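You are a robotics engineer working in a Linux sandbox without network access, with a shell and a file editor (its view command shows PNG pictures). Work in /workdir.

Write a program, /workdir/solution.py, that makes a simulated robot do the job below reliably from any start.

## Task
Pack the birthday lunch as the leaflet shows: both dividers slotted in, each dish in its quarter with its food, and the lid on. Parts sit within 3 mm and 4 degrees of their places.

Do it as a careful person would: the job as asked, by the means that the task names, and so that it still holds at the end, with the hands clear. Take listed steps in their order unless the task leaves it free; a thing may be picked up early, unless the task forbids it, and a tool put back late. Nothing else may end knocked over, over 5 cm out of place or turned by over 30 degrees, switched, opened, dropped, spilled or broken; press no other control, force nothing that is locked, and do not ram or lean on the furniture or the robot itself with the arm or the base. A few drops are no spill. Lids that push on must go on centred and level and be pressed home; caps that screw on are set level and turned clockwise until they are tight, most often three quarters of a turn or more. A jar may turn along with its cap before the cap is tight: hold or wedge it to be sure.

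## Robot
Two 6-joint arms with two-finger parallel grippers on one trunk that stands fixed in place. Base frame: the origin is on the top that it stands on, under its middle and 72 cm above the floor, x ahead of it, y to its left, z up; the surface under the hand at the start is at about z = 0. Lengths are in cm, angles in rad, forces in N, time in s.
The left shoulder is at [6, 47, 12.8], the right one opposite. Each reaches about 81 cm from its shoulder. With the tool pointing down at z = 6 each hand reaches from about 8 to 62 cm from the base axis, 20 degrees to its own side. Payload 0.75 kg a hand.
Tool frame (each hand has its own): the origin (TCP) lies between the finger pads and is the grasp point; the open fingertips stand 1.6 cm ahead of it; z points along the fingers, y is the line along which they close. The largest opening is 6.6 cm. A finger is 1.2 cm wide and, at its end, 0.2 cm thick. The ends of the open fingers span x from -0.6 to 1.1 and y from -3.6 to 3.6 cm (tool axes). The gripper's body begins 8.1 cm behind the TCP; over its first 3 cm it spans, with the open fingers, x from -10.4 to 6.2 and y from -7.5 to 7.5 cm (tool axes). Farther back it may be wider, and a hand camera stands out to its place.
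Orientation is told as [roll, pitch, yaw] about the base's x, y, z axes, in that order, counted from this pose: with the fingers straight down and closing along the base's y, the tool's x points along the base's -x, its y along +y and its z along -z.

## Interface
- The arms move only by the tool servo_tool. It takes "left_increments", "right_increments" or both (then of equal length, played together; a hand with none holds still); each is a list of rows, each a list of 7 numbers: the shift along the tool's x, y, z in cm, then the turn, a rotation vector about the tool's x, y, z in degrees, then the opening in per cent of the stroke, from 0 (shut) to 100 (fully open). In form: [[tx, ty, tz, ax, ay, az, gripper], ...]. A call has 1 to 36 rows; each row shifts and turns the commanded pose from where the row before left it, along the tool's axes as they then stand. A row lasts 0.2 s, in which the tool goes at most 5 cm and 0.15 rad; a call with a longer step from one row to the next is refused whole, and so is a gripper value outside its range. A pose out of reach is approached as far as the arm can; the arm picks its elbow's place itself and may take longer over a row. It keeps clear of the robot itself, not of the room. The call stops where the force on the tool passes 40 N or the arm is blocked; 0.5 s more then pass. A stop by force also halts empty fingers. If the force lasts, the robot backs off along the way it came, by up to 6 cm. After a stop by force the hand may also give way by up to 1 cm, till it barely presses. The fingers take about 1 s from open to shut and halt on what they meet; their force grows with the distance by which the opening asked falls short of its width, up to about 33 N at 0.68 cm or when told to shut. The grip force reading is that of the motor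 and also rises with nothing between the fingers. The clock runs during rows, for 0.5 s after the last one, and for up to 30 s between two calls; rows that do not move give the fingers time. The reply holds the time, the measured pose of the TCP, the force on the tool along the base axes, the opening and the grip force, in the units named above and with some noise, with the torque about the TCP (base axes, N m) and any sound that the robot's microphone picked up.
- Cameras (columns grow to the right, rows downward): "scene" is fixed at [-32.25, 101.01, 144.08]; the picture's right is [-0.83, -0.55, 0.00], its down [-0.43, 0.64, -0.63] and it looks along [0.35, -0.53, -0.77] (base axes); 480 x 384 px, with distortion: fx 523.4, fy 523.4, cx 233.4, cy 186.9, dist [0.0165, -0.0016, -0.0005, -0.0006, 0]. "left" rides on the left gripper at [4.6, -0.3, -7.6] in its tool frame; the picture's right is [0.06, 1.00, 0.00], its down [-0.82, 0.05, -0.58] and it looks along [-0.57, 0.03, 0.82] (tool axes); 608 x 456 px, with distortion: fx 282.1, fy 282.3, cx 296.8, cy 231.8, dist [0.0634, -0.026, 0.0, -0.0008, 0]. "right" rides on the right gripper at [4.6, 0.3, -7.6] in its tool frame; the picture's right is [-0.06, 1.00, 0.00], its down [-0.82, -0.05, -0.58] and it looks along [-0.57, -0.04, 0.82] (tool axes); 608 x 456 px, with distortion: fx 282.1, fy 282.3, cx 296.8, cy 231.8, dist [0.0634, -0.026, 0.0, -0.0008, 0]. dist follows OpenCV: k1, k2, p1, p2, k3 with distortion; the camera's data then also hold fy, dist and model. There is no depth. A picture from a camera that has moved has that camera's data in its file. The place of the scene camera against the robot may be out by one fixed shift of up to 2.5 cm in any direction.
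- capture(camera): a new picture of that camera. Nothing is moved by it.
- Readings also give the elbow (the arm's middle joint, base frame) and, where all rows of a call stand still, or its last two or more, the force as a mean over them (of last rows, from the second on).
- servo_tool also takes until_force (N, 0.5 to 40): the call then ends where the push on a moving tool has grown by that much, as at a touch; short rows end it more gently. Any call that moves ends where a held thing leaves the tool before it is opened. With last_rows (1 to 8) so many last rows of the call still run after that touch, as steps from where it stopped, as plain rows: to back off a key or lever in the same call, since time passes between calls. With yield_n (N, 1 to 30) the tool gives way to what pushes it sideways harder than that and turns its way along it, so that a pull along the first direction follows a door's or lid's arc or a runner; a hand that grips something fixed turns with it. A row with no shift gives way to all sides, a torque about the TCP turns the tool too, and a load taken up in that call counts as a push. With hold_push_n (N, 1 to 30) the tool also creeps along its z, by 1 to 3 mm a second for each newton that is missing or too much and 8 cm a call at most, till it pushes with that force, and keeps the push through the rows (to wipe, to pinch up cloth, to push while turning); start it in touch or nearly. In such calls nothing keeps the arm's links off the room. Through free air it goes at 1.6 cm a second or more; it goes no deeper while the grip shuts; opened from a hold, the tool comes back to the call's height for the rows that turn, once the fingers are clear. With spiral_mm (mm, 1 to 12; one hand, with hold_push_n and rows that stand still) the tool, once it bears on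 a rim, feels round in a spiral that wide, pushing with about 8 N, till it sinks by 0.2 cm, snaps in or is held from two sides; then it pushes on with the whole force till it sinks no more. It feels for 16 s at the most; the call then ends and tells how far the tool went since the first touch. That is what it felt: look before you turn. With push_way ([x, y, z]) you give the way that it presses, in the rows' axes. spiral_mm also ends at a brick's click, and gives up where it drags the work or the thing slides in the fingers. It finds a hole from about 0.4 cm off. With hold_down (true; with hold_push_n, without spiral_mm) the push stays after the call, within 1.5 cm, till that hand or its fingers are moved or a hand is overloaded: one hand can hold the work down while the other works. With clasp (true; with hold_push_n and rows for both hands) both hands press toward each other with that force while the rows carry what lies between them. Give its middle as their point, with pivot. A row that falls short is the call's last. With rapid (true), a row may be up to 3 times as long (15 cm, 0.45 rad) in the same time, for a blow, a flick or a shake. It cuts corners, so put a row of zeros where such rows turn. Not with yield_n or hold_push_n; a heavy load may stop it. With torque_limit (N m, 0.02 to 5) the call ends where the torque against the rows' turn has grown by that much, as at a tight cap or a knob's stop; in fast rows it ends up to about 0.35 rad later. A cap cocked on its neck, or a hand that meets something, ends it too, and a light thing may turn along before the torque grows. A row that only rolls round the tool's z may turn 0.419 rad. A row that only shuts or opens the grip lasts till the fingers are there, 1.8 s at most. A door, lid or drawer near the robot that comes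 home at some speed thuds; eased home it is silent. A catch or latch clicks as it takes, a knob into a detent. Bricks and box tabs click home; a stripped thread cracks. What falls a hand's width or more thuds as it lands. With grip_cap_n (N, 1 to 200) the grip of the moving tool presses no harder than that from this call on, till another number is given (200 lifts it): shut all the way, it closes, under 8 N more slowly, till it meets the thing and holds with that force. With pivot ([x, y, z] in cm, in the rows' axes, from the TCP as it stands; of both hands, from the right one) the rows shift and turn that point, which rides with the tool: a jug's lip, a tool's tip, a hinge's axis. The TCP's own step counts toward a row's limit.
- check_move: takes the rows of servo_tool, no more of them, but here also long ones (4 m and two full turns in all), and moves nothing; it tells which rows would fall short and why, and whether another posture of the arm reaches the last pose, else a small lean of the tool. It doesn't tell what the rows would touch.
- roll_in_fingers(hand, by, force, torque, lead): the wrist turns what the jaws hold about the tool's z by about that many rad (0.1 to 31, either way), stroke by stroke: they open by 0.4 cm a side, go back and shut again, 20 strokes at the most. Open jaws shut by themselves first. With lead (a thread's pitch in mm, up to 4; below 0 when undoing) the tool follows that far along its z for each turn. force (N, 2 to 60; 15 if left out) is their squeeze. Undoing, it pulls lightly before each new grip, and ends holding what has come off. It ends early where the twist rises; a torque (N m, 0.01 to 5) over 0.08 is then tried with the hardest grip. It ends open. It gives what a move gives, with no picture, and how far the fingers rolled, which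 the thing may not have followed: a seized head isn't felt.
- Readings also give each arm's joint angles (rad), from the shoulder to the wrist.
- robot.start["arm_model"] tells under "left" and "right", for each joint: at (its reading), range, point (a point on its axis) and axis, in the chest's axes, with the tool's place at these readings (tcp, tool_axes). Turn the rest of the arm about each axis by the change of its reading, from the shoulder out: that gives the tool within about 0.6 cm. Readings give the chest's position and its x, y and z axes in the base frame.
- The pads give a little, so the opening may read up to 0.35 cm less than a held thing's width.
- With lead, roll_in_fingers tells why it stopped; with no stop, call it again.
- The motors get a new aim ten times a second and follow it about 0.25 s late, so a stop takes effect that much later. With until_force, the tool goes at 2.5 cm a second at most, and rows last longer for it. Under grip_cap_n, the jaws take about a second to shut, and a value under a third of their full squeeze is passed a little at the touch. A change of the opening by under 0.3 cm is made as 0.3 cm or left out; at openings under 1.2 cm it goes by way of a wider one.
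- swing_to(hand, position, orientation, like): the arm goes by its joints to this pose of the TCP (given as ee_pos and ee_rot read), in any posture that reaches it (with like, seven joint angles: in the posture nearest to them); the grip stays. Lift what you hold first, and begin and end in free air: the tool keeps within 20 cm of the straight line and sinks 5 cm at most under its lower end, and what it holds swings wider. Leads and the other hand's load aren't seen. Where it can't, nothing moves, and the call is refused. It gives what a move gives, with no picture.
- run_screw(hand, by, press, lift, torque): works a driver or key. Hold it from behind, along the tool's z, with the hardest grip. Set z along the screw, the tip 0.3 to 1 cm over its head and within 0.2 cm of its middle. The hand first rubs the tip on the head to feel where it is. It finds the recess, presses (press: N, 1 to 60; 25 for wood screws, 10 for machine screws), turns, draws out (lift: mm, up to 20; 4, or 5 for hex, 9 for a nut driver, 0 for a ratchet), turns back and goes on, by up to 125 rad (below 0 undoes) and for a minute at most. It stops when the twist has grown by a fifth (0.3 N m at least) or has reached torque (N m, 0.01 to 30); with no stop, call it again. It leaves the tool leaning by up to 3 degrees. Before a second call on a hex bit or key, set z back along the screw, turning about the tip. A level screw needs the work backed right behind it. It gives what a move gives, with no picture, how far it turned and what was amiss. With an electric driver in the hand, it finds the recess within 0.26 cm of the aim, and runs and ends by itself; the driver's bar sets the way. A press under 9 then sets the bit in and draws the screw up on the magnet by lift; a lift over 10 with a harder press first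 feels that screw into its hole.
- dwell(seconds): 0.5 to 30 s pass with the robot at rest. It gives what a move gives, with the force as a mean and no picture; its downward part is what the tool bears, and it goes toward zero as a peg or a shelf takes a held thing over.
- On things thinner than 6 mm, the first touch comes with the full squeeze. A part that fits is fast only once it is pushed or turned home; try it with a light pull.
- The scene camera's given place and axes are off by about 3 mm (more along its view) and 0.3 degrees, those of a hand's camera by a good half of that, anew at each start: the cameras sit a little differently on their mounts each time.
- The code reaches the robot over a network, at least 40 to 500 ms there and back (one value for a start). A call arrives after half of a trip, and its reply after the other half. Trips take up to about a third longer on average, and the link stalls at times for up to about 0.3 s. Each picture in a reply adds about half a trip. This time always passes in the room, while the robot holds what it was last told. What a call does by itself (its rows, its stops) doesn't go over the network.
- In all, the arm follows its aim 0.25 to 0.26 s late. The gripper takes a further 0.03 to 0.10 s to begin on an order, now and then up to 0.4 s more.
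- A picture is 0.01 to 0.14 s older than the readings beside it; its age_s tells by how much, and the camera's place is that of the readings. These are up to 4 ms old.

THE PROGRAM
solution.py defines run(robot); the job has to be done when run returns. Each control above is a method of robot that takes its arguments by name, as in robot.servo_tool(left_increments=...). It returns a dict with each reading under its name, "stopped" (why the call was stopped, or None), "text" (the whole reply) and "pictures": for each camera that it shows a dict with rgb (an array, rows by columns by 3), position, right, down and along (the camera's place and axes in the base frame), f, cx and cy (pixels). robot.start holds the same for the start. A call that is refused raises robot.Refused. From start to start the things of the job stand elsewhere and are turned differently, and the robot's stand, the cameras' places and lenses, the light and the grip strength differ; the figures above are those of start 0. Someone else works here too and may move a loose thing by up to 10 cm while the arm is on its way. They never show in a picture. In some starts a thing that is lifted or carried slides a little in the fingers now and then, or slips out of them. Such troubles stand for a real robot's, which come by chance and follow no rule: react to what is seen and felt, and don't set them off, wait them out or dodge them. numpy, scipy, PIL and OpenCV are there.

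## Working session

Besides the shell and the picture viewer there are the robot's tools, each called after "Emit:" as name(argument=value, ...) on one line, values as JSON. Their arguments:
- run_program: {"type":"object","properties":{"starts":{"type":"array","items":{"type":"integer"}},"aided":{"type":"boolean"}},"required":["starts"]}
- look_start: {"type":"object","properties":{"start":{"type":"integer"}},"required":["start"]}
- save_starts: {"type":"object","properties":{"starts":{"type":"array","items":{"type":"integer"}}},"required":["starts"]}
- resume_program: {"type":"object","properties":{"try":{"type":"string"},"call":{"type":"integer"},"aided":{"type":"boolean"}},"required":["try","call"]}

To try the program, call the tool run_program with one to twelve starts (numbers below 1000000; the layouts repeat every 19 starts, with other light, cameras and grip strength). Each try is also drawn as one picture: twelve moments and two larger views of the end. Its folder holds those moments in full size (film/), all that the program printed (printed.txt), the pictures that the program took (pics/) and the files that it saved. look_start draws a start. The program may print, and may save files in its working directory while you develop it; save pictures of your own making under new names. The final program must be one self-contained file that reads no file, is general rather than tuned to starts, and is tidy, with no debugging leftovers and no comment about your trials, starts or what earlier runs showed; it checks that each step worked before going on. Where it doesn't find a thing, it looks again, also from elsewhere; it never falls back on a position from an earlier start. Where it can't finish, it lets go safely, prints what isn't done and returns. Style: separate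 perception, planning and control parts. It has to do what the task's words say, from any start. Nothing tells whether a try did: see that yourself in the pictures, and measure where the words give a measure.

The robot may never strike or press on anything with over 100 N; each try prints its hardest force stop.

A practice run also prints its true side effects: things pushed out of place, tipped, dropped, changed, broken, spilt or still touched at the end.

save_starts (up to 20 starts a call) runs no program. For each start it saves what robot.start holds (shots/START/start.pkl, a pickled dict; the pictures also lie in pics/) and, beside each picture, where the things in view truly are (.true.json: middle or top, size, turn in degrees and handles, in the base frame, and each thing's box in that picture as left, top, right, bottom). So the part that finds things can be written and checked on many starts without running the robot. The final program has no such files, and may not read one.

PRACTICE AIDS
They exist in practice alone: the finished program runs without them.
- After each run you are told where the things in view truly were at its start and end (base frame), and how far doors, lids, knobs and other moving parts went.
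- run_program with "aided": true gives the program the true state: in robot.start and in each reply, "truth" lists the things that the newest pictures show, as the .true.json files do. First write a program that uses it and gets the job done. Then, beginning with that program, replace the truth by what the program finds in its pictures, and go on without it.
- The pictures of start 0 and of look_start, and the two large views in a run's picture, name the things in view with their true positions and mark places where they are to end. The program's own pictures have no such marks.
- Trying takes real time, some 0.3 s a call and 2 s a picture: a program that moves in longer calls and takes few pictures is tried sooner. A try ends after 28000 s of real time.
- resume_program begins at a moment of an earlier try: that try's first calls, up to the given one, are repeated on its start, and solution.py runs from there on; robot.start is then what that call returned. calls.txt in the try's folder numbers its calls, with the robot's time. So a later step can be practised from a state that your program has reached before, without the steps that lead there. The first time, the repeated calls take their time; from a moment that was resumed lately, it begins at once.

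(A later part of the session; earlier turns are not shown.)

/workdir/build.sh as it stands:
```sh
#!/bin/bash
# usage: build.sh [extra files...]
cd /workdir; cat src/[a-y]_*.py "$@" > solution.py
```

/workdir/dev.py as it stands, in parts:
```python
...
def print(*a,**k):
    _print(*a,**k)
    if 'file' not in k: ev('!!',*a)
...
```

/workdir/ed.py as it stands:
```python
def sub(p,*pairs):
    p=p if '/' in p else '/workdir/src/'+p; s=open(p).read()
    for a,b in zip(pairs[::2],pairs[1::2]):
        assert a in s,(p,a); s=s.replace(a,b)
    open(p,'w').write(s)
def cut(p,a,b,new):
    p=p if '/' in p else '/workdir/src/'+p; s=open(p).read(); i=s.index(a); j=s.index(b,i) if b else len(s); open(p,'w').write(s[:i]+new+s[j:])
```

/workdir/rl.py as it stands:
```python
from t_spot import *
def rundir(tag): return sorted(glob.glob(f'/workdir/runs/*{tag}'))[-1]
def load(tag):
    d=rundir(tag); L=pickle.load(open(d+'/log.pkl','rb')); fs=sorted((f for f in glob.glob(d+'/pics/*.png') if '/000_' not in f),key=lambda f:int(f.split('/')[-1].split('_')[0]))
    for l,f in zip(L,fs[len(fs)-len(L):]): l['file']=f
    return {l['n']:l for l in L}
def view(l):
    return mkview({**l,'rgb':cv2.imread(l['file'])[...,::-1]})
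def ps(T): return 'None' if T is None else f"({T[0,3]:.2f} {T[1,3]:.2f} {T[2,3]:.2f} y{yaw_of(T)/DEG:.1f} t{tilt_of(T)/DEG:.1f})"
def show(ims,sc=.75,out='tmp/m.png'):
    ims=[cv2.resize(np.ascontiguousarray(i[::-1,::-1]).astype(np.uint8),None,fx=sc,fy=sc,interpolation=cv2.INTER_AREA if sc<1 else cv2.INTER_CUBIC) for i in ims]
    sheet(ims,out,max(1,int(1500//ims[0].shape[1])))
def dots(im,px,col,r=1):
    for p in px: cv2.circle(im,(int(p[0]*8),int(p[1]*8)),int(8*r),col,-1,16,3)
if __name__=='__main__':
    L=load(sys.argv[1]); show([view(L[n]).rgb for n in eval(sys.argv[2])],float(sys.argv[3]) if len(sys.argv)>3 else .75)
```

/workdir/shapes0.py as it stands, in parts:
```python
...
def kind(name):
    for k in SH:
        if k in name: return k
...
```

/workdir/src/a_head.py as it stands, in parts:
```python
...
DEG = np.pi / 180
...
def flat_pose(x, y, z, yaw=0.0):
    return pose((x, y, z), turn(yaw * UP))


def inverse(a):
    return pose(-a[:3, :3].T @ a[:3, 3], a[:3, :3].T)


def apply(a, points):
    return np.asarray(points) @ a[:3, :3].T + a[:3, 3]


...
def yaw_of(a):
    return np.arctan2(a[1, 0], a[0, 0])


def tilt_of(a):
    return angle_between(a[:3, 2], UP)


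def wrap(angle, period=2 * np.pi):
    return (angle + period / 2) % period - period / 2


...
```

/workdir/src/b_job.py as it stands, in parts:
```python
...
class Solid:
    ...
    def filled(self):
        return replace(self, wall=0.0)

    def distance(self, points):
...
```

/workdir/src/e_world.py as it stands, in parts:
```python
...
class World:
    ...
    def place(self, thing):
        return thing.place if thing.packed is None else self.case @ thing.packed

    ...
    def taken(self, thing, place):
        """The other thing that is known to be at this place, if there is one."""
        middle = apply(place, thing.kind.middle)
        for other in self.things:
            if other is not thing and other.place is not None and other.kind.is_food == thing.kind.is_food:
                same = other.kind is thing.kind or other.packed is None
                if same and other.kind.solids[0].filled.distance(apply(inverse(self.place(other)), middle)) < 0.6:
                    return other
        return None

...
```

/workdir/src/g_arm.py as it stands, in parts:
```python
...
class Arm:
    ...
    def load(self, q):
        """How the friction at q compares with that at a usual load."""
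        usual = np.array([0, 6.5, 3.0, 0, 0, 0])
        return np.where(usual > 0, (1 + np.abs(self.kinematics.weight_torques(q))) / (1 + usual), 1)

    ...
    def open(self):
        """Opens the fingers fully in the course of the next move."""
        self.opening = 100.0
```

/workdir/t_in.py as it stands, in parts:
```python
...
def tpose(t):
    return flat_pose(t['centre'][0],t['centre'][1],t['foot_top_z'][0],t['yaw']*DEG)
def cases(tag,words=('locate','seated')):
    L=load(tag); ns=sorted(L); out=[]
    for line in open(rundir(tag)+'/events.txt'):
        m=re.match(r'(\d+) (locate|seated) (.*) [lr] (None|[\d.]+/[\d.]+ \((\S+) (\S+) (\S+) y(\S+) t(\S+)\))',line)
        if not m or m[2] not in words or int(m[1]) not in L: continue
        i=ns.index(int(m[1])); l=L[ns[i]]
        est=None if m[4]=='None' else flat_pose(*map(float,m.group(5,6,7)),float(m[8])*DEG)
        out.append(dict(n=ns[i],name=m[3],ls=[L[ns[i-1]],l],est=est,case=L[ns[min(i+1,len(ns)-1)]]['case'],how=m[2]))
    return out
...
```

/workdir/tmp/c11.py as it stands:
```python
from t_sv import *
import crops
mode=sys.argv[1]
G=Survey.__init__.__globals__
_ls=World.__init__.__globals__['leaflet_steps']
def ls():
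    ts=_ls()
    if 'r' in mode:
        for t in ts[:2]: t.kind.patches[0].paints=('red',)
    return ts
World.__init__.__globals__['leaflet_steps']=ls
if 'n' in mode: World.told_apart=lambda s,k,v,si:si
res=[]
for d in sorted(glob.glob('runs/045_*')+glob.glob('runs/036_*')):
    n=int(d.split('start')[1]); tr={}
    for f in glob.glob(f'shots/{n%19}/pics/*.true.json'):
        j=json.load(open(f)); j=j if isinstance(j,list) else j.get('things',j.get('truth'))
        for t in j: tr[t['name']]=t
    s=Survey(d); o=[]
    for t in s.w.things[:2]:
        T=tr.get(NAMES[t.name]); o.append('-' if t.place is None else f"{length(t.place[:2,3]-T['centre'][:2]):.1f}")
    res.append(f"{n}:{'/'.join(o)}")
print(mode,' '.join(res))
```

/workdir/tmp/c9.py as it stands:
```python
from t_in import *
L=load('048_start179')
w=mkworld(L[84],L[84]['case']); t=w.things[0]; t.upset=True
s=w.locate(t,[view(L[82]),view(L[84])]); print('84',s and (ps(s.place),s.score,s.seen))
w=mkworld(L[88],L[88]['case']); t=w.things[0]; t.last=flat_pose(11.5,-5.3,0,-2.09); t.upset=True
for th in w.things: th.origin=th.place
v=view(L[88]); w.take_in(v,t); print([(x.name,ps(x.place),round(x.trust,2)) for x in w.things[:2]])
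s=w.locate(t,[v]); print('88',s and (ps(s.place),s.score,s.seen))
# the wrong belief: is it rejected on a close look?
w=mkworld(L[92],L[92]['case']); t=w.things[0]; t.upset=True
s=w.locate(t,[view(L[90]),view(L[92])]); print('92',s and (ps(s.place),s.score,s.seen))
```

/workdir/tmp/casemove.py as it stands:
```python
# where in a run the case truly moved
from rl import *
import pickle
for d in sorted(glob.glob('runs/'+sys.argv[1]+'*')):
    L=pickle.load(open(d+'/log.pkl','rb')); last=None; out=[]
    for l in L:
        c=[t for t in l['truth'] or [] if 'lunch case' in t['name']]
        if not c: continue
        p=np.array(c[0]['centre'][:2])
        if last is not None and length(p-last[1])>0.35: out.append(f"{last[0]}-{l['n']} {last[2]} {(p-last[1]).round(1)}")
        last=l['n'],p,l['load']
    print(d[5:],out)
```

View /workdir/tmp/m.png

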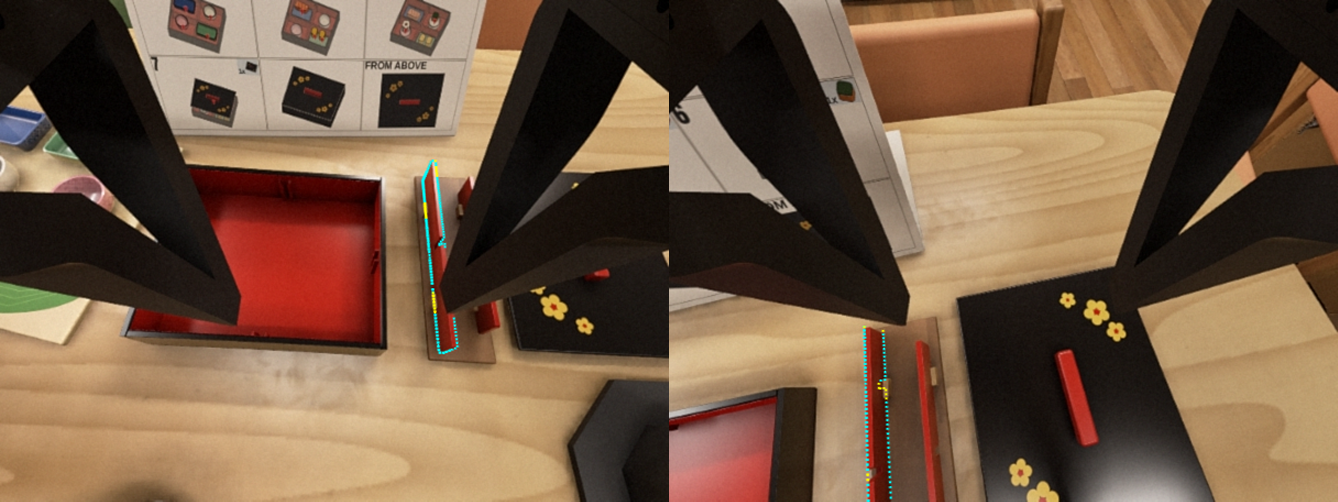

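```bash
cd /workdir && cat > tmp/e.py <<'E'
from ed import *
sub('src/e_world.py','''                if same and other.kind.solids[0].filled.distance(apply(inverse(self.place(other)), middle)) < 0.6:
''','''                reach = 2.0 if other.kind.seat == thing.kind.seat == "slot" else 0.6
                if same and other.kind.solids[0].filled.distance(apply(inverse(self.place(other)), middle)) < reach:
''')
E
./py tmp/e.py; timeout 560 ./py tmp/c11.py p; ./py tmp/c9.py; cat tmp/only_div.py
```

```text
p 152:0.4/0.0 153:-/0.2 154:0.4/0.3 155:0.3/0.3 156:1.2/- 157:0.5/0.3 158:-/0.2 159:0.9/- 160:0.2/0.2 161:0.6/- 162:1.0/- 163:0.4/0.4 164:0.3/0.1 165:-/0.3 166:1.0/1.0 167:0.4/0.2 168:1.1/1.2 169:0.2/0.2 170:-/0.6 171:0.4/0.5 172:-/0.4 173:0.5/- 174:0.3/0.3 175:1.1/1.4
84 ('(11.60 -5.14 0.00 y-119.1 t0.1)', np.float64(0.7914764227816438), np.float64(0.8053892215568862))
[('long divider', 'None', 0.0), ('short divider', '(28.00 -9.17 0.97 y-3.1 t0.4)', np.float64(0.94))]
88 ('(11.68 -5.25 0.00 y-119.2 t0.0)', np.float64(0.8421000970752427), np.float64(1.0))
92 None


def _work(self):
    self.get_bearings()
    global MOST_TRIES
    MOST_TRIES = 6
    for thing in self.world.things[:NDIV]:
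        self.pack(thing)
Packer.work = _work
NDIV = 2
```

```bash
cd /workdir && cat > tmp/c13.py <<'E'
from t_in import *
import os
# at the last look before slotting: estimated against true pose of the divider in the case's frame
for d in sorted(glob.glob('/workdir/runs/04[478]_*')):
    tag=os.path.basename(d); L=load(tag); miss=[int(l.split()[0]) for l in open(d+'/events.txt') if 'divider did not go all' in l]
    o=[]
    for n,l in L.items():
        if l.get('load')=='long divider' and l.get('truth') and (l['tool']@l['held'])[2,3]<6.95 and tilt_of(l['tool']@l['held'])>2*DEG:
            t=[t for t in l['truth'] if t['name']=='long divider']; c=[t for t in l['truth'] if 'case' in t['name']]
            if not t or not c: continue
            k=K['long divider']; ns=sorted(L); case=L[ns[min(ns.index(n)+1,len(ns)-1)]]['case']
            C=tpose(c[0]); 
            if abs(wrap(yaw_of(C)-yaw_of(case)))>2: C=C@flat_pose(0,0,0,np.pi)
            tr=apply(inverse(C),t[0]['centre']); es=apply(inverse(l['case'])@l['tool']@l['held'],k.middle)
            end=np.sign(l['held'][0,0])*np.sign((inverse(l['case'])@l['tool']@l['held'])[0,0])
            o.append(f"{n}{'*' if any(0<m-n<9 for m in miss) else ''} true out {end*tr[0]:.2f} aside {tr[1]:.2f} z {tr[2]:.2f} dyaw {wrap(t[0]['yaw']-c[0]['yaw'],180)} (est z {es[2]:.2f}) pitch {np.degrees(np.arcsin(l['held'][2,0])):.0f}")
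    print(tag,' || '.join(o))
E
./py tmp/c13.py
```

```text
044_start0 55 true out -0.20 aside 0.11 z 8.60 dyaw 0.0 (est z 8.66) pitch 0
044_start1 58 true out -0.11 aside 0.09 z 8.70 dyaw 0.0 (est z 8.78) pitch 0
044_start10 52 true out -0.30 aside 0.09 z 8.80 dyaw 0.0 (est z 8.88) pitch 0
044_start11 55 true out -0.30 aside -0.01 z 8.80 dyaw 0.0 (est z 8.86) pitch -6
044_start2 
044_start3 61 true out -0.30 aside -0.02 z 8.60 dyaw 0.0 (est z 8.61) pitch 0
044_start4 55* true out -0.29 aside -0.12 z 8.80 dyaw 0.0 (est z 8.78) pitch -0 || 93 true out -0.20 aside -0.01 z 8.70 dyaw 0.0 (est z 8.75) pitch 0
044_start5 
044_start6 
044_start7 
044_start8 
044_start9 
047_start176 56 true out -0.30 aside -0.10 z 8.70 dyaw 0.0 (est z 8.71) pitch 0
047_start177 59 true out -2.17 aside 1.82 z 8.70 dyaw -89.0 (est z 8.63) pitch 0 || 94 true out -0.31 aside -0.07 z 9.10 dyaw 0.0 (est z 8.85) pitch 0
047_start178 54 true out -0.30 aside 0.01 z 8.80 dyaw 0.0 (est z 8.80) pitch -0
047_start179 61 true out -0.30 aside -0.10 z 8.90 dyaw 0.0 (est z 8.68) pitch 12
047_start180 54 true out -0.30 aside 0.10 z 8.60 dyaw 0.0 (est z 8.66) pitch 0
047_start181 
047_start182 55 true out -0.20 aside -0.00 z 8.60 dyaw 0.0 (est z 8.68) pitch 6
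047_start183 58 true out -0.40 aside 0.00 z 8.80 dyaw 0.0 (est z 8.79) pitch 0
047_start184 108 true out -0.20 aside 0.01 z 8.60 dyaw 0.0 (est z 8.68) pitch -0
047_start185 56 true out -0.20 aside 0.00 z 8.70 dyaw 0.0 (est z 8.76) pitch 0
047_start186 57 true out -0.20 aside -0.01 z 8.60 dyaw 0.0 (est z 8.58) pitch 0
047_start187 82 true out -0.30 aside 0.00 z 8.60 dyaw 0.0 (est z 8.59) pitch -6
048_start134 58 true out -0.12 aside 0.19 z 8.70 dyaw 0.0 (est z 8.78) pitch 0
048_start153 59* true out 0.20 aside 0.02 z 6.50 dyaw 0.0 (est z 8.72) pitch 0 || 105 true out -0.41 aside -0.06 z 8.70 dyaw 0.0 (est z 8.76) pitch -18
048_start162 54 true out -0.20 aside -0.00 z 8.60 dyaw 0.0 (est z 8.66) pitch -0
048_start173 58 true out -0.20 aside -0.01 z 8.90 dyaw 0.0 (est z 8.86) pitch -0
048_start176 56 true out 0.00 aside 0.00 z 8.80 dyaw 0.0 (est z 8.83) pitch 0
048_start177 58 true out -0.10 aside -0.01 z 8.60 dyaw 0.0 (est z 8.66) pitch 0
048_start179 59* true out -0.30 aside -0.10 z 8.90 dyaw 0.0 (est z 8.86) pitch 12
048_start187 57 true out -0.20 aside 0.10 z 8.70 dyaw 0.0 (est z 8.77) pitch -0
```

```bash
cd /workdir && ./build.sh dev.py tmp/only_div.py && ./py -c "import solution" && rm -f events.txt
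```

```text
(no output)
```

Emit:
run_program(starts=[153,179,162,176,187,59,1,68], aided=true)

```text
start 153: the program ran to its end; ended at 414 s after 199 calls; force stops 0; side effects: none; picture: runs/049_start153/film.png
truly, at the start (base frame, cm): lacquer lunch case middle [26.6, -18.3, 2.8], turned -95.0 degrees; long divider middle [28.4, -34.9, 2.8], turned 1.0 degrees; short divider middle [28.5, -39.3, 2.8], turned 1.0 degrees; blue oblong dish middle [44.2, 20.3, 1.8], turned -102.0 degrees; green oblong dish middle [41.6, 8.1, 1.8], turned -102.0 degrees; white round dish middle [35.4, 18.1, 2.2], turned -102.0 degrees; pink round dish middle [32.8, 5.8, 2.2], turned -102.0 degrees; grilled salmon piece middle [25.5, 24.8, 1.8], turned -102.0 degrees; omelette slice middle [23.0, 26.9, 2.0], turned 169.0 degrees; omelette slice middle [8.9, 4.2, 1.2], turned 155.0 degrees; simmered pumpkin piece middle [37.1, 24.2, 2.3], turned 166.0 degrees; moulded rice middle [28.5, 12.6, 2.4], turned -102.0 degrees; lacquer lid middle [30.5, -53.5, 1.5], turned 0.0 degrees; cypress serving board middle [33.0, 14.5, 0.4], turned -102.0 degrees; divider stand middle [28.5, -37.1, 1.0], turned 1.0 degrees; birthday lunch leaflet middle [56.8, -15.8, 13.3], turned -91.0 degrees
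truly, at the end (base frame, cm): lacquer lunch case middle [26.8, -18.2, 2.8], turned -95.0 degrees; long divider middle [26.7, -18.2, 2.6], turned 85.0 degrees; short divider middle [26.7, -18.2, 2.6], turned -5.0 degrees; blue oblong dish middle [44.2, 20.3, 1.8], turned -102.0 degrees; green oblong dish middle [41.6, 8.1, 1.8], turned -102.0 degrees; white round dish middle [35.4, 18.1, 2.2], turned -102.0 degrees; pink round dish middle [32.8, 5.8, 2.2], turned -102.0 degrees; grilled salmon piece middle [25.5, 24.8, 1.8], turned -102.0 degrees; omelette slice middle [23.0, 26.9, 2.0], turned 169.0 degrees; omelette slice middle [8.9, 4.2, 1.2], turned 155.0 degrees; simmered pumpkin piece middle [37.1, 24.2, 2.3], turned 166.0 degrees; moulded rice middle [28.5, 12.6, 2.4], turned -102.0 degrees; lacquer lid middle [30.5, -53.5, 1.5], turned 0.0 degrees; divider stand middle [28.5, -37.1, 1.0], turned 1.0 degrees; cypress serving board middle [33.0, 14.5, 0.4], turned -102.0 degrees; birthday lunch leaflet middle [56.8, -15.8, 13.3], turned -91.0 degrees
long divider: the long divider lies elsewhere than it was seen
short divider: the short divider did not go all the way down
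short divider: the short divider has slid in the fingers
packed
calls 199 t 413.8

start 179: the program ran to its end; ended at 220 s after 108 calls; force stops 0; side effects: none; picture: runs/049_start179/film.png
truly, at the start (base frame, cm): lacquer lunch case middle [28.0, 15.0, 2.8], turned -90.0 degrees; long divider middle [28.0, -4.9, 2.8], turned -4.0 degrees; short divider middle [27.7, -9.3, 2.8], turned -4.0 degrees; blue oblong dish middle [44.2, 50.3, 1.8], turned -102.0 degrees; green oblong dish middle [41.6, 38.1, 1.8], turned -102.0 degrees; white round dish middle [35.4, 48.1, 2.2], turned -102.0 degrees; pink round dish middle [32.8, 35.9, 2.2], turned -102.0 degrees; grilled salmon piece middle [25.5, 54.8, 1.8], turned -102.0 degrees; omelette slice middle [18.3, 58.7, 1.2], turned -108.0 degrees; omelette slice middle [15.4, 33.6, 1.6], turned -157.0 degrees; simmered pumpkin piece middle [36.0, 55.7, 2.3], turned 103.0 degrees; moulded rice middle [25.1, 46.9, 2.4], turned -41.0 degrees; lacquer lid middle [30.5, -23.5, 1.5], turned 0.0 degrees; cypress serving board middle [33.0, 44.5, 0.4], turned -102.0 degrees; birthday lunch leaflet middle [56.9, 15.3, 13.3], turned -90.0 degrees
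truly, at the end (base frame, cm): lacquer lunch case middle [23.6, 10.0, 2.8], turned -90.0 degrees; long divider middle [23.6, 10.1, 2.6], turned 90.0 degrees; short divider middle [23.6, 10.1, 2.6], turned 0.0 degrees; blue oblong dish middle [44.2, 50.3, 1.8], turned -102.0 degrees; green oblong dish middle [41.6, 38.1, 1.8], turned -102.0 degrees; white round dish middle [35.4, 48.1, 2.2], turned -102.0 degrees; pink round dish middle [32.8, 35.9, 2.2], turned -102.0 degrees; grilled salmon piece middle [25.5, 54.8, 1.8], turned -102.0 degrees; omelette slice middle [18.3, 58.7, 1.2], turned -108.0 degrees; omelette slice middle [15.4, 33.6, 1.6], turned -157.0 degrees; simmered pumpkin piece middle [36.0, 55.7, 2.3], turned 103.0 degrees; moulded rice middle [25.1, 46.9, 2.4], turned -41.0 degrees; lacquer lid middle [30.5, -23.5, 1.5], turned 0.0 degrees; cypress serving board middle [33.0, 44.5, 0.4], turned -102.0 degrees; divider stand middle [27.9, -7.0, 1.0], turned -4.0 degrees; birthday lunch leaflet middle [56.9, 15.3, 13.3], turned -90.0 degrees
packed
calls 108 t 220.3

start 162: the program ran to its end; ended at 307 s after 157 calls; force stops 0; side effects: none; picture: runs/049_start162/film.png
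truly, at the start (base frame, cm): lacquer lunch case middle [27.3, -7.3, 2.8], turned -91.0 degrees; long divider middle [29.1, -25.6, 2.8], turned 0.0 degrees; short divider middle [29.1, -30.0, 2.8], turned 0.0 degrees; blue oblong dish middle [44.5, 30.5, 1.8], turned -102.0 degrees; green oblong dish middle [42.0, 18.2, 1.8], turned -102.0 degrees; white round dish middle [35.8, 28.2, 2.2], turned -102.0 degrees; pink round dish middle [33.3, 15.9, 2.2], turned -102.0 degrees; grilled salmon piece middle [25.8, 34.8, 1.8], turned -102.0 degrees; omelette slice middle [22.5, 37.3, 2.0], turned -82.0 degrees; omelette slice middle [15.2, 23.6, 1.2], turned 66.0 degrees; simmered pumpkin piece middle [36.1, 40.2, 1.9], turned -129.0 degrees; moulded rice middle [29.0, 22.6, 2.4], turned -102.0 degrees; lacquer lid middle [30.5, -43.5, 1.5], turned 0.0 degrees; cypress serving board middle [33.4, 24.6, 0.4], turned -102.0 degrees; birthday lunch leaflet middle [57.2, -9.5, 13.3], turned -86.0 degrees; divider stand middle [29.1, -27.8, 1.0], turned 0.0 degrees
truly, at the end (base frame, cm): lacquer lunch case middle [27.3, -7.3, 2.8], turned -91.0 degrees; long divider middle [27.3, -7.3, 2.6], turned -91.0 degrees; short divider middle [27.3, -7.3, 2.6], turned -1.0 degrees; blue oblong dish middle [44.5, 30.5, 1.8], turned -102.0 degrees; green oblong dish middle [42.0, 18.2, 1.8], turned -102.0 degrees; white round dish middle [35.8, 28.2, 2.2], turned -102.0 degrees; pink round dish middle [33.3, 15.9, 2.2], turned -102.0 degrees; grilled salmon piece middle [25.8, 34.8, 1.8], turned -102.0 degrees; omelette slice middle [22.5, 37.3, 2.0], turned -82.0 degrees; omelette slice middle [15.2, 23.6, 1.2], turned 66.0 degrees; simmered pumpkin piece middle [35.9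, 40.2, 1.9], turned -128.0 degrees; moulded rice middle [29.0, 22.6, 2.4], turned -102.0 degrees; lacquer lid middle [30.5, -43.5, 1.5], turned 0.0 degrees; divider stand middle [29.1, -27.9, 1.0], turned 0.0 degrees; cypress serving board middle [33.4, 24.6, 0.4], turned -102.0 degrees
long divider: the long divider has slid in the fingers
packed
calls 157 t 307.2

start 176: the program ran to its end; ended at 191 s after 108 calls; force stops 0; side effects: none; picture: runs/049_start176/film.png
truly, at the start (base frame, cm): lacquer lunch case middle [28.0, -5.0, 2.8], turned -90.0 degrees; long divider middle [28.3, -24.8, 2.8], turned 1.0 degrees; short divider middle [28.3, -29.2, 2.8], turned 1.0 degrees; blue oblong dish middle [44.2, 30.3, 1.8], turned -102.0 degrees; green oblong dish middle [41.6, 18.1, 1.8], turned -102.0 degrees; white round dish middle [35.4, 28.1, 2.2], turned -102.0 degrees; pink round dish middle [32.8, 15.8, 2.2], turned -102.0 degrees; grilled salmon piece middle [25.3, 39.0, 1.8], turned -178.0 degrees; omelette slice middle [16.4, 36.3, 1.2], turned 128.0 degrees; omelette slice middle [15.3, 19.2, 1.2], turned -83.0 degrees; simmered pumpkin piece middle [32.0, 36.5, 2.3], turned -102.0 degrees; moulded rice middle [28.5, 22.6, 2.4], turned -102.0 degrees; lacquer lid middle [30.5, -43.5, 1.5], turned 0.0 degrees; birthday lunch leaflet middle [55.9, -5.3, 13.3], turned -91.0 degrees; cypress serving board middle [33.0, 24.5, 0.4], turned -102.0 degrees; divider stand middle [28.3, -27.0, 1.0], turned 1.0 degrees
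truly, at the end (base frame, cm): lacquer lunch case middle [27.9, -5.2, 2.8], turned -90.0 degrees; long divider middle [27.9, -5.3, 2.6], turned -90.0 degrees; short divider middle [27.9, -5.2, 2.6], turned 0.0 degrees; blue oblong dish middle [44.2, 30.3, 1.8], turned -102.0 degrees; green oblong dish middle [41.6, 18.1, 1.8], turned -102.0 degrees; white round dish middle [35.4, 28.1, 2.2], turned -102.0 degrees; pink round dish middle [32.8, 15.8, 2.2], turned -102.0 degrees; grilled salmon piece middle [25.3, 39.0, 1.8], turned -178.0 degrees; omelette slice middle [16.4, 36.3, 1.2], turned 128.0 degrees; omelette slice middle [15.3, 19.2, 1.2], turned -83.0 degrees; simmered pumpkin piece middle [32.0, 36.5, 2.3], turned -102.0 degrees; moulded rice middle [28.5, 22.6, 2.4], turned -102.0 degrees; lacquer lid middle [30.5, -43.5, 1.5], turned 0.0 degrees; divider stand middle [28.3, -27.3, 1.0], turned 0.0 degrees; cypress serving board middle [33.0, 24.5, 0.4], turned -102.0 degrees
packed
calls 108 t 190.5

start 187: the program ran to its end; ended at 211 s after 103 calls; force stops 0; side effects: none; picture: runs/049_start187/film.png
truly, at the start (base frame, cm): lacquer lunch case middle [28.0, -5.0, 2.8], turned -90.0 degrees; long divider middle [29.5, -25.0, 2.8], turned 0.0 degrees; short divider middle [29.5, -29.4, 2.8], turned 0.0 degrees; blue oblong dish middle [44.2, 30.3, 1.8], turned -102.0 degrees; green oblong dish middle [41.6, 18.1, 1.8], turned -102.0 degrees; white round dish middle [35.4, 28.1, 2.2], turned -102.0 degrees; pink round dish middle [32.8, 15.8, 2.2], turned -102.0 degrees; grilled salmon piece middle [25.5, 34.8, 1.8], turned -102.0 degrees; omelette slice middle [23.6, 26.0, 2.0], turned -102.0 degrees; omelette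 slice middle [9.7, 21.0, 1.2], turned 135.0 degrees; simmered pumpkin piece middle [32.0, 36.5, 2.3], turned -102.0 degrees; moulded rice middle [21.6, 20.0, 2.4], turned 100.0 degrees; lacquer lid middle [30.5, -43.5, 1.5], turned 0.0 degrees; birthday lunch leaflet middle [55.5, -5.0, 13.3], turned -90.0 degrees; divider stand middle [29.5, -27.2, 1.0], turned 0.0 degrees; cypress serving board middle [33.0, 24.5, 0.4], turned -102.0 degrees
truly, at the end (base frame, cm): lacquer lunch case middle [27.9, -5.2, 2.8], turned -90.0 degrees; long divider middle [27.9, -5.2, 2.6], turned -90.0 degrees; short divider middle [27.9, -5.2, 2.6], turned 0.0 degrees; blue oblong dish middle [44.2, 30.3, 1.8], turned -102.0 degrees; green oblong dish middle [41.6, 18.1, 1.8], turned -102.0 degrees; white round dish middle [35.4, 28.1, 2.2], turned -102.0 degrees; pink round dish middle [32.8, 15.8, 2.2], turned -102.0 degrees; grilled salmon piece middle [25.5, 34.8, 1.8], turned -102.0 degrees; omelette slice middle [23.6, 26.0, 2.0], turned -102.0 degrees; omelette slice middle [9.7, 21.0, 1.2], turned 135.0 degrees; simmered pumpkin piece middle [32.0, 36.5, 2.3], turned -102.0 degrees; moulded rice middle [21.6, 20.0, 2.4], turned 100.0 degrees; lacquer lid middle [30.5, -43.5, 1.5], turned 0.0 degrees; divider stand middle [29.5, -27.3, 1.0], turned 0.0 degrees; cypress serving board middle [33.0, 24.5, 0.4], turned -102.0 degrees
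packed
calls 103 t 210.9

start 59: the program ran to its end; ended at 226 s after 115 calls; force stops 0; side effects: none; picture: runs/049_start59/film.png
truly, at the start (base frame, cm): lacquer lunch case middle [26.8, -6.1, 2.8], turned -93.0 degrees; long divider middle [29.5, -25.0, 2.8], turned 0.0 degrees; short divider middle [29.5, -29.4, 2.8], turned 0.0 degrees; blue oblong dish middle [44.2, 30.3, 1.8], turned -102.0 degrees; green oblong dish middle [41.6, 18.1, 1.8], turned -102.0 degrees; white round dish middle [35.4, 28.1, 2.2], turned -102.0 degrees; pink round dish middle [32.8, 15.8, 2.2], turned -102.0 degrees; grilled salmon piece middle [24.8, 41.4, 1.7], turned -40.0 degrees; omelette slice middle [23.6, 26.0, 2.0], turned -102.0 degrees; omelette slice middle [16.5, 15.8, 1.7], turned -42.0 degrees; simmered pumpkin piece middle [36.5, 35.7, 2.3], turned 51.0 degrees; moulded rice middle [28.5, 22.6, 2.4], turned -102.0 degrees; lacquer lid middle [30.5, -43.5, 1.5], turned 0.0 degrees; cypress serving board middle [33.0, 24.5, 0.4], turned -102.0 degrees; birthday lunch leaflet middle [55.5, -5.0, 13.3], turned -90.0 degrees; divider stand middle [29.5, -27.2, 1.0], turned 0.0 degrees
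truly, at the end (base frame, cm): lacquer lunch case middle [26.8, -6.5, 2.8], turned -93.0 degrees; long divider middle [26.8, -6.5, 2.6], turned -93.0 degrees; short divider middle [26.8, -6.5, 2.6], turned -3.0 degrees; blue oblong dish middle [44.2, 30.3, 1.8], turned -102.0 degrees; green oblong dish middle [41.6, 18.1, 1.8], turned -102.0 degrees; white round dish middle [35.4, 28.1, 2.2], turned -102.0 degrees; pink round dish middle [32.8, 15.8, 2.2], turned -102.0 degrees; grilled salmon piece middle [24.8, 41.4, 1.7], turned -40.0 degrees; omelette slice middle [23.6, 26.0, 2.0], turned -102.0 degrees; omelette slice middle [16.5, 15.8, 1.7], turned -42.0 degrees; simmered pumpkin piece middle [36.5, 35.7, 2.3], turned 51.0 degrees; moulded rice middle [28.5, 22.6, 2.4], turned -102.0 degrees; lacquer lid middle [30.5, -43.5, 1.5], turned 0.0 degrees; divider stand middle [29.5, -27.2, 1.0], turned 0.0 degrees; cypress serving board middle [33.0, 24.5, 0.4], turned -102.0 degrees
packed
calls 115 t 226.3

start 1: the program ran to its end; ended at 215 s after 105 calls; force stops 0; side effects: none; picture: runs/049_start1/film.png
truly, at the start (base frame, cm): lacquer lunch case middle [26.6, -18.3, 2.8], turned -95.0 degrees; long divider middle [28.4, -34.9, 2.8], turned 1.0 degrees; short divider middle [28.5, -39.3, 2.8], turned 1.0 degrees; blue oblong dish middle [44.2, 20.3, 1.8], turned -102.0 degrees; green oblong dish middle [41.6, 8.1, 1.8], turned -102.0 degrees; white round dish middle [35.4, 18.1, 2.2], turned -102.0 degrees; pink round dish middle [32.8, 5.8, 2.2], turned -102.0 degrees; grilled salmon piece middle [25.5, 24.8, 1.8], turned -102.0 degrees; omelette slice middle [23.0, 26.9, 2.0], turned 169.0 degrees; omelette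 slice middle [8.9, 4.2, 1.2], turned 155.0 degrees; simmered pumpkin piece middle [37.1, 24.2, 2.3], turned 166.0 degrees; moulded rice middle [28.5, 12.6, 2.4], turned -102.0 degrees; lacquer lid middle [30.5, -53.5, 1.5], turned 0.0 degrees; cypress serving board middle [33.0, 14.5, 0.4], turned -102.0 degrees; birthday lunch leaflet middle [56.8, -15.8, 13.3], turned -91.0 degrees; divider stand middle [28.5, -37.1, 1.0], turned 1.0 degrees
truly, at the end (base frame, cm): lacquer lunch case middle [26.7, -18.5, 2.8], turned -95.0 degrees; long divider middle [26.7, -18.5, 2.6], turned 85.0 degrees; short divider middle [26.7, -18.5, 2.6], turned -5.0 degrees; blue oblong dish middle [44.2, 20.3, 1.8], turned -102.0 degrees; green oblong dish middle [41.6, 8.1, 1.8], turned -102.0 degrees; white round dish middle [35.4, 18.1, 2.2], turned -102.0 degrees; pink round dish middle [32.8, 5.8, 2.2], turned -102.0 degrees; grilled salmon piece middle [25.5, 24.8, 1.8], turned -102.0 degrees; omelette slice middle [23.0, 26.9, 2.0], turned 169.0 degrees; omelette slice middle [8.9, 4.2, 1.2], turned 155.0 degrees; simmered pumpkin piece middle [37.1, 24.2, 2.3], turned 166.0 degrees; moulded rice middle [28.5, 12.6, 2.4], turned -102.0 degrees; lacquer lid middle [30.5, -53.5, 1.5], turned 0.0 degrees; divider stand middle [28.5, -37.1, 1.0], turned 1.0 degrees; cypress serving board middle [33.0, 14.5, 0.4], turned -102.0 degrees; birthday lunch leaflet middle [56.8, -15.8, 13.3], turned -91.0 degrees
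packed
calls 105 t 215.3

start 68: the program ran to its end; ended at 322 s after 159 calls; force stops 0; side effects: none; picture: runs/049_start68/film.png
truly, at the start (base frame, cm): lacquer lunch case middle [27.5, 4.3, 2.8], turned -91.0 degrees; long divider middle [29.5, -15.0, 2.8], turned 0.0 degrees; short divider middle [29.5, -19.4, 2.8], turned 0.0 degrees; blue oblong dish middle [44.2, 40.3, 1.8], turned -102.0 degrees; green oblong dish middle [41.6, 28.1, 1.8], turned -102.0 degrees; white round dish middle [35.4, 38.1, 2.2], turned -102.0 degrees; pink round dish middle [32.8, 25.8, 2.2], turned -102.0 degrees; grilled salmon piece middle [25.5, 44.8, 1.8], turned -102.0 degrees; omelette slice middle [23.6, 36.0, 2.0], turned -102.0 degrees; omelette slice middle [14.6, 31.7, 1.2], turned -119.0 degrees; simmered pumpkin piece middle [32.0, 46.5, 2.3], turned -102.0 degrees; moulded rice middle [28.5, 32.6, 2.4], turned -102.0 degrees; lacquer lid middle [30.5, -33.5, 1.5], turned 0.0 degrees; cypress serving board middle [33.0, 34.5, 0.4], turned -102.0 degrees; divider stand middle [29.5, -17.2, 1.0], turned 0.0 degrees; birthday lunch leaflet middle [56.4, 3.5, 13.3], turned -91.0 degrees
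truly, at the end (base frame, cm): lacquer lunch case middle [27.4, 3.8, 2.8], turned -92.0 degrees; long divider middle [27.4, 3.8, 2.6], turned 88.0 degrees; short divider middle [27.4, 3.8, 2.6], turned 178.0 degrees; blue oblong dish middle [44.2, 40.3, 1.8], turned -102.0 degrees; green oblong dish middle [41.6, 28.1, 1.8], turned -102.0 degrees; white round dish middle [35.4, 38.1, 2.2], turned -102.0 degrees; pink round dish middle [32.8, 25.8, 2.2], turned -102.0 degrees; grilled salmon piece middle [25.5, 44.8, 1.8], turned -102.0 degrees; omelette slice middle [23.6, 36.0, 2.0], turned -102.0 degrees; omelette slice middle [14.6, 31.7, 1.2], turned -119.0 degrees; simmered pumpkin piece middle [32.0, 46.5, 2.3], turned -102.0 degrees; moulded rice middle [28.5, 32.6, 2.4], turned -102.0 degrees; lacquer lid middle [30.5, -33.5, 1.5], turned 0.0 degrees; cypress serving board middle [33.0, 34.5, 0.4], turned -102.0 degrees; divider stand middle [29.5, -17.4, 1.0], turned 0.0 degrees
long divider: the long divider did not go all the way down
packed
calls 159 t 321.9
```

```bash
cd /workdir && for r in 153 68 162; do echo == $r; grep -v "confirm\|leads" runs/049_start$r/events.txt | cut -c1-170; done; ./py tmp/casemove.py 049; ./py tmp/c13.py >/dev/null; sed -i 's/04\[478\]/049/' tmp/c13.py; ./py tmp/c13.py
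```

```text
== 153
37 locate long divider l None
41 locate long divider r None
45 locate long divider l None
49 locate long divider r 0.63/0.53 (22.54 -35.34 0.80 y1.8 t0.0) true(28.4 -34.9 0.8 y1.0 t0)
53 locate long divider r 0.79/0.92 (28.54 -34.83 0.80 y1.7 t0.0) true(28.4 -34.9 0.8 y1.0 t0)
53 !! long divider: the long divider lies elsewhere than it was seen
57 locate long divider r 0.84/1.00 (28.59 -34.90 0.80 y1.6 t0.1) true(28.4 -34.9 0.8 y1.0 t0)
68   took r goal cost 0.6 pitch 0 w 0.4
69   inhand firm [0. 0. 0. 0. 0. 0.] true(28.3 -34.7 15.3 y1.0 t0) (28.55 -34.75 15.45 y1.3 t0.3)
71   inhand firm [0. 0. 0. 0. 0. 0.] true(28.4 -12.3 15.0 y85.0 t0) (28.56 -12.27 15.16 y84.9 t0.2)
77   inhand firm [0. 0. 0. 0. 0. 0.] true(26.6 -18.1 6.2 y85.0 t3) (26.73 -17.78 6.92 y85.0 t3.6)
81   steady True 3 [ 0.03 -0.01 -0.02 -0.    0.01  0.09]
85   pressed (26.63 -18.33 0.55 y85.0 t0.1) [0.8, -0.1, -0.9] stopped in row 12 (right hand): the force on the tool changed by as much as was asked; the commanded pose no
92 seated long divider r 0.82/0.98 (26.51 -18.35 0.28 y84.7 t0.6) true(26.5 -18.6 0.6 y85.0 t0)
92   home True [0.08 0.32 0.04 0.6 ] (0.01 -0.08 0.28 y-180.0 t0.6)
96 locate short divider r 0.87/0.97 (28.60 -39.27 0.81 y1.5 t0.1) true(28.5 -39.3 0.8 y1.0 t0)
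105   took r goal cost 0.7 pitch 0 w 0.4
106   inhand firm [0. 0. 0. 0. 0. 0.] true(28.4 -39.2 14.5 y2.0 t0) (28.56 -39.19 14.59 y1.6 t0.2)
108   inhand firm [0. 0. 0. 0. 0. 0.] true(28.6 -18.6 17.6 y-6.0 t0) (28.55 -18.58 17.68 y-5.6 t0.1)
111   inhand firm [0. 0. 0. 0. 0. 0.] true(26.9 -18.5 4.8 y-6.0 t9) (26.97 -18.38 6.57 y-5.5 t4.2)
117   steady True 5 [ 0.03 -0.06 -0.02 -0.12 -0.03 -0.05]
121 !! short divider: the short divider did not go all the way down
124   inhand firm [0. 0. 0. 0. 0. 0.] true(26.6 -17.9 14.2 y-5.0 t7) (26.68 -17.82 15.76 y-5.1 t1.5)
131   steady False 5 [ 0.23  0.01  0.15 -0.06 -0.89 -0.  ]
141 locate short divider r 0.66/0.97 (11.80 0.01 0.02 y60.2 t0.1) true(12.0 0.0 0.0 y60.0 t0)
154   took r goal cost 0.9 pitch 0 w 0.4
155   inhand SLID [0. 0. 0. 0. 0. 0.] true(12.2 -0.1 11.7 y60.0 t2) (12.03 -0.08 14.53 y59.8 t0.7)
155 !! short divider: the short divider has slid in the fingers
157   inhand SLID [0. 0. 0. 0. 0. 0.] true(12.1 -0.1 11.7 y60.0 t2) (11.99 -0.08 14.50 y59.8 t0.6)
169 locate short divider r 0.70/1.00 (11.52 0.06 0.02 y60.0 t0.0) true(11.7 0.1 0.0 y60.0 t0)
180   took r goal cost 1.0 pitch 0 w 0.4
181   inhand firm [0. 0. 0. 0. 0. 0.] true(11.8 0.2 14.3 y59.0 t1) (11.60 0.07 14.36 y59.3 t0.2)
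183   inhand firm [0. 0. 0. 0. 0. 0.] true(28.8 -18.2 17.8 y-6.0 t0) (28.76 -18.14 17.65 y-5.6 t0.3)
186   inhand firm [0. 0. 0. 0. 0. 0.] true(27.1 -18.2 6.2 y-5.0 t4) (27.15 -18.19 6.75 y-5.3 t4.1)
187   steady True 0 [-0.01 -0.02  0.06 -0.04  0.02 -0.1 ]
191   pressed (26.51 -18.25 0.49 y-5.1 t0.3) [0.8, 0.1, -1.1] stopped in row 12 (right hand): the force on the tool changed by as much as was asked; the commanded pose no
198 seated short divider r 0.66/0.97 (26.70 -18.22 0.55 y-5.2 t1.2) true(26.7 -18.2 0.6 y-5.0 t0)
198   home True [0.1  0.05 0.05 1.18] (0.10 -0.00 0.55 y90.0 t1.2)
== 68
38 locate long divider r 0.80/0.98 (29.63 -15.00 0.80 y1.4 t0.1) true(29.5 -15.0 0.8 y0.0 t0)
49   took r goal cost 0.6 pitch 6 w 0.42
50   inhand firm [0. 0. 0. 0. 0. 0.] true(29.6 -14.9 15.6 y0.0 t0) (29.85 -14.92 15.53 y1.6 t0.2)
52   inhand firm [0. 0. 0. 0. 0. 0.] true(27.5 -1.6 15.2 y89.0 t1) (27.68 -1.65 15.35 y89.8 t0.3)
57   inhand firm [0. 0. 0. 0. 0. 0.] true(27.6 4.4 6.0 y89.0 t3) (27.57 4.63 6.87 y89.7 t3.6)
64   steady True 6 [ 0.02  0.03  0.03  0.1  -0.09 -0.08]
68 !! long divider: the long divider did not go all the way down
71   inhand firm [0. 0. 0. 0. 0. 0.] true(27.7 4.1 15.5 y89.0 t4) (27.85 4.14 16.54 y90.7 t0.6)
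78   steady False 5 [-0.05 -0.14  0.15 -0.34 -0.3   0.31]
88 locate long divider r 0.69/0.98 (11.73 -0.25 0.01 y120.0 t0.1) true(11.5 -0.3 0.0 y119.0 t0)
98   took r goal cost 1.3 pitch 6 w 0.38
99   inhand firm [0. 0. 0. 0. 0. 0.] true(11.6 0.0 15.3 y118.0 t1) (11.88 -0.24 15.36 y119.8 t0.5)
101   inhand firm [0. 0. 0. 0. 0. 0.] true(27.8 -2.0 15.4 y88.0 t1) (27.97 -2.10 15.26 y89.8 t0.3)
107   inhand firm [0. 0. 0. 0. 0. 0.] true(27.3 4.2 6.3 y88.0 t4) (27.43 4.33 6.86 y89.8 t3.5)
111   steady True 3 [ 0.01 -0.02 -0.09 -0.14 -0.09  0.16]
115   pressed (27.47 3.87 0.42 y89.6 t0.4) [0.9, 1.7, 0.8] stopped in row 12 (right hand): the force on the tool changed by as much as was asked; the commanded pose now l
122 seated long divider r 0.69/1.00 (27.37 3.75 0.95 y88.9 t1.7) true(27.4 3.8 0.6 y88.0 t0)
122   home True [0.07 0.35 0.11 1.69] (0.01 0.06 0.95 y179.9 t1.7)
127 locate short divider r 0.74/0.96 (29.36 -19.58 0.79 y1.0 t0.1) true(29.5 -19.5 0.8 y0.0 t0)
136   took r goal cost 1.0 pitch 6 w 0.38
137   inhand firm [0. 0. 0. 0. 0. 0.] true(29.5 -19.5 14.4 y0.0 t0) (29.48 -19.65 14.29 y0.8 t0.1)
140   inhand firm [0. 0. 0. 0. 0. 0.] true(23.3 1.9 13.8 y178.0 t2) (23.27 1.73 14.39 y179.2 t0.4)
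145   inhand firm [0. 0. 0. 0. 0. 0.] true(27.1 3.7 5.8 y178.0 t6) (26.87 3.73 6.85 y178.9 t4.3)
146   steady True 0 [ 0.05  0.01  0.07  0.17 -0.16 -0.05]
150   pressed (27.26 3.87 0.70 y179.0 t0.1) [-0.9, -2.4, -1.0] stopped in row 12 (right hand): the force on the tool changed by as much as was asked; the commanded pose n
158 seated short divider r 0.60/1.00 (27.38 3.81 0.68 y179.3 t1.5) true(27.4 3.8 0.6 y178.0 t0)
158   home True [0.17 0.08 0.32 1.47] (0.17 -0.01 0.68 y-89.7 t1.5)
== 162
39 locate long divider r 0.80/0.98 (28.44 -25.84 0.80 y-1.0 t0.0) true(29.1 -25.6 0.8 y0.0 t0)
50   took r goal cost 0.5 pitch 0 w 0.37
51   inhand SLID [0. 0. 0. 0. 0. 0.] true(29.1 -25.7 12.9 y-1.0 t5) (28.37 -25.78 15.64 y-1.6 t0.6)
51 !! long divider: the long divider has slid in the fingers
53   inhand SLID [0. 0. 0. 0. 0. 0.] true(29.1 -25.6 12.9 y-1.0 t5) (28.42 -25.79 15.68 y-1.6 t0.7)
66 locate long divider r 0.80/0.99 (11.44 4.96 0.00 y60.8 t0.1) true(12.1 5.3 0.0 y-119.0 t0)
79   took r goal cost 0.9 pitch 0 w 0.37
80   inhand firm [0. 0. 0. 0. 0. 0.] true(12.3 5.3 15.2 y-119.0 t0) (11.60 4.92 15.17 y60.6 t0.5)
82   inhand firm [0. 0. 0. 0. 0. 0.] true(27.4 -13.4 15.7 y-91.0 t0) (26.77 -13.62 15.78 y88.2 t0.1)
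86   inhand firm [0. 0. 0. 0. 0. 0.] true(27.3 -6.9 5.8 y-91.0 t4) (26.75 -7.13 6.69 y89.1 t3.8)
87   steady True 0 [ 0.01  0.   -0.11 -0.01  0.11  0.25]
91   pressed (27.06 -7.46 0.73 y89.2 t0.2) [0.1, -0.2, -0.4] stopped in row 12 (right hand): the force on the tool changed by as much as was asked; the commanded pose now
98 seated long divider r 0.83/0.98 (27.11 -7.44 0.50 y89.2 t0.1) true(27.5 -7.2 0.6 y-91.0 t0)
98   home True [0.04 0.1  0.27 0.08] (-0.00 0.04 0.50 y179.7 t0.1)
102 locate short divider l None
106 locate short divider r None
110 locate short divider l None
114 locate short divider r None
118 locate short divider l None
122 locate short divider r 0.83/0.61 (28.64 -30.09 0.80 y-0.4 t0.0) true(29.1 -30.1 0.8 y0.0 t0)
126 locate short divider r 0.83/1.00 (28.61 -30.32 0.81 y-0.3 t0.0) true(29.1 -30.1 0.8 y0.0 t0)
138   took r goal cost 0.7 pitch 0 w 0.37
139   inhand firm [0. 0. 0. 0. 0. 0.] true(28.9 -30.0 14.6 y-1.0 t0) (28.49 -30.15 14.64 y-0.4 t0.4)
141   inhand firm [0. 0. 0. 0. 0. 0.] true(31.3 -7.2 14.5 y-1.0 t1) (30.84 -7.48 14.71 y-0.3 t0.4)
144   inhand firm [0. 0. 0. 0. 0. 0.] true(27.7 -7.1 6.1 y-1.0 t4) (27.50 -7.45 6.68 y-0.5 t4.2)
145   steady True 0 [ 0.01  0.01 -0.09 -0.19  0.1   0.08]
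149   pressed (26.96 -7.55 0.65 y-0.5 t0.3) [0.3, -0.1, -0.9] stopped in row 12 (right hand): the force on the tool changed by as much as was asked; the commanded pose no
156 seated short divider r 0.69/0.97 (27.07 -7.53 0.68 y-0.6 t0.3) true(27.3 -7.3 0.6 y-1.0 t0)
156   home True [0.05 0.08 0.1  0.27] (0.05 0.01 0.68 y89.9 t0.3)
049_start1 []
049_start153 ['111-124 short divider [0.2 0.3]']
049_start162 []
049_start176 []
049_start179 ['22-26 None [-4.5 -4.9]']
049_start187 []
049_start59 []
049_start68 ['57-71 long divider [ 0.  -0.4]']
049_start1 58 true out -0.11 aside 0.09 z 8.60 dyaw 0.0 (est z 8.63) pitch 0
049_start153 77 true out -0.20 aside -0.02 z 8.80 dyaw 0.0 (est z 8.88) pitch 0
049_start162 86 true out -0.40 aside -0.01 z 8.50 dyaw 0.0 (est z 8.69) pitch -0
049_start176 58 true out -0.10 aside 0.00 z 8.60 dyaw 0.0 (est z 8.64) pitch -0
049_start179 58 true out -0.30 aside 0.00 z 9.00 dyaw 1.0 (est z 8.94) pitch 12
049_start187 55 true out 0.00 aside 0.00 z 8.60 dyaw 0.0 (est z 8.63) pitch -0
049_start59 54 true out -0.20 aside -0.01 z 8.70 dyaw 0.0 (est z 8.73) pitch -0
049_start68 57 true out -0.10 aside 0.10 z 8.70 dyaw 0.0 (est z 8.82) pitch 6 || 107 true out -0.29 aside -0.21 z 9.10 dyaw 0.0 (est z 8.85) pitch 6
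```

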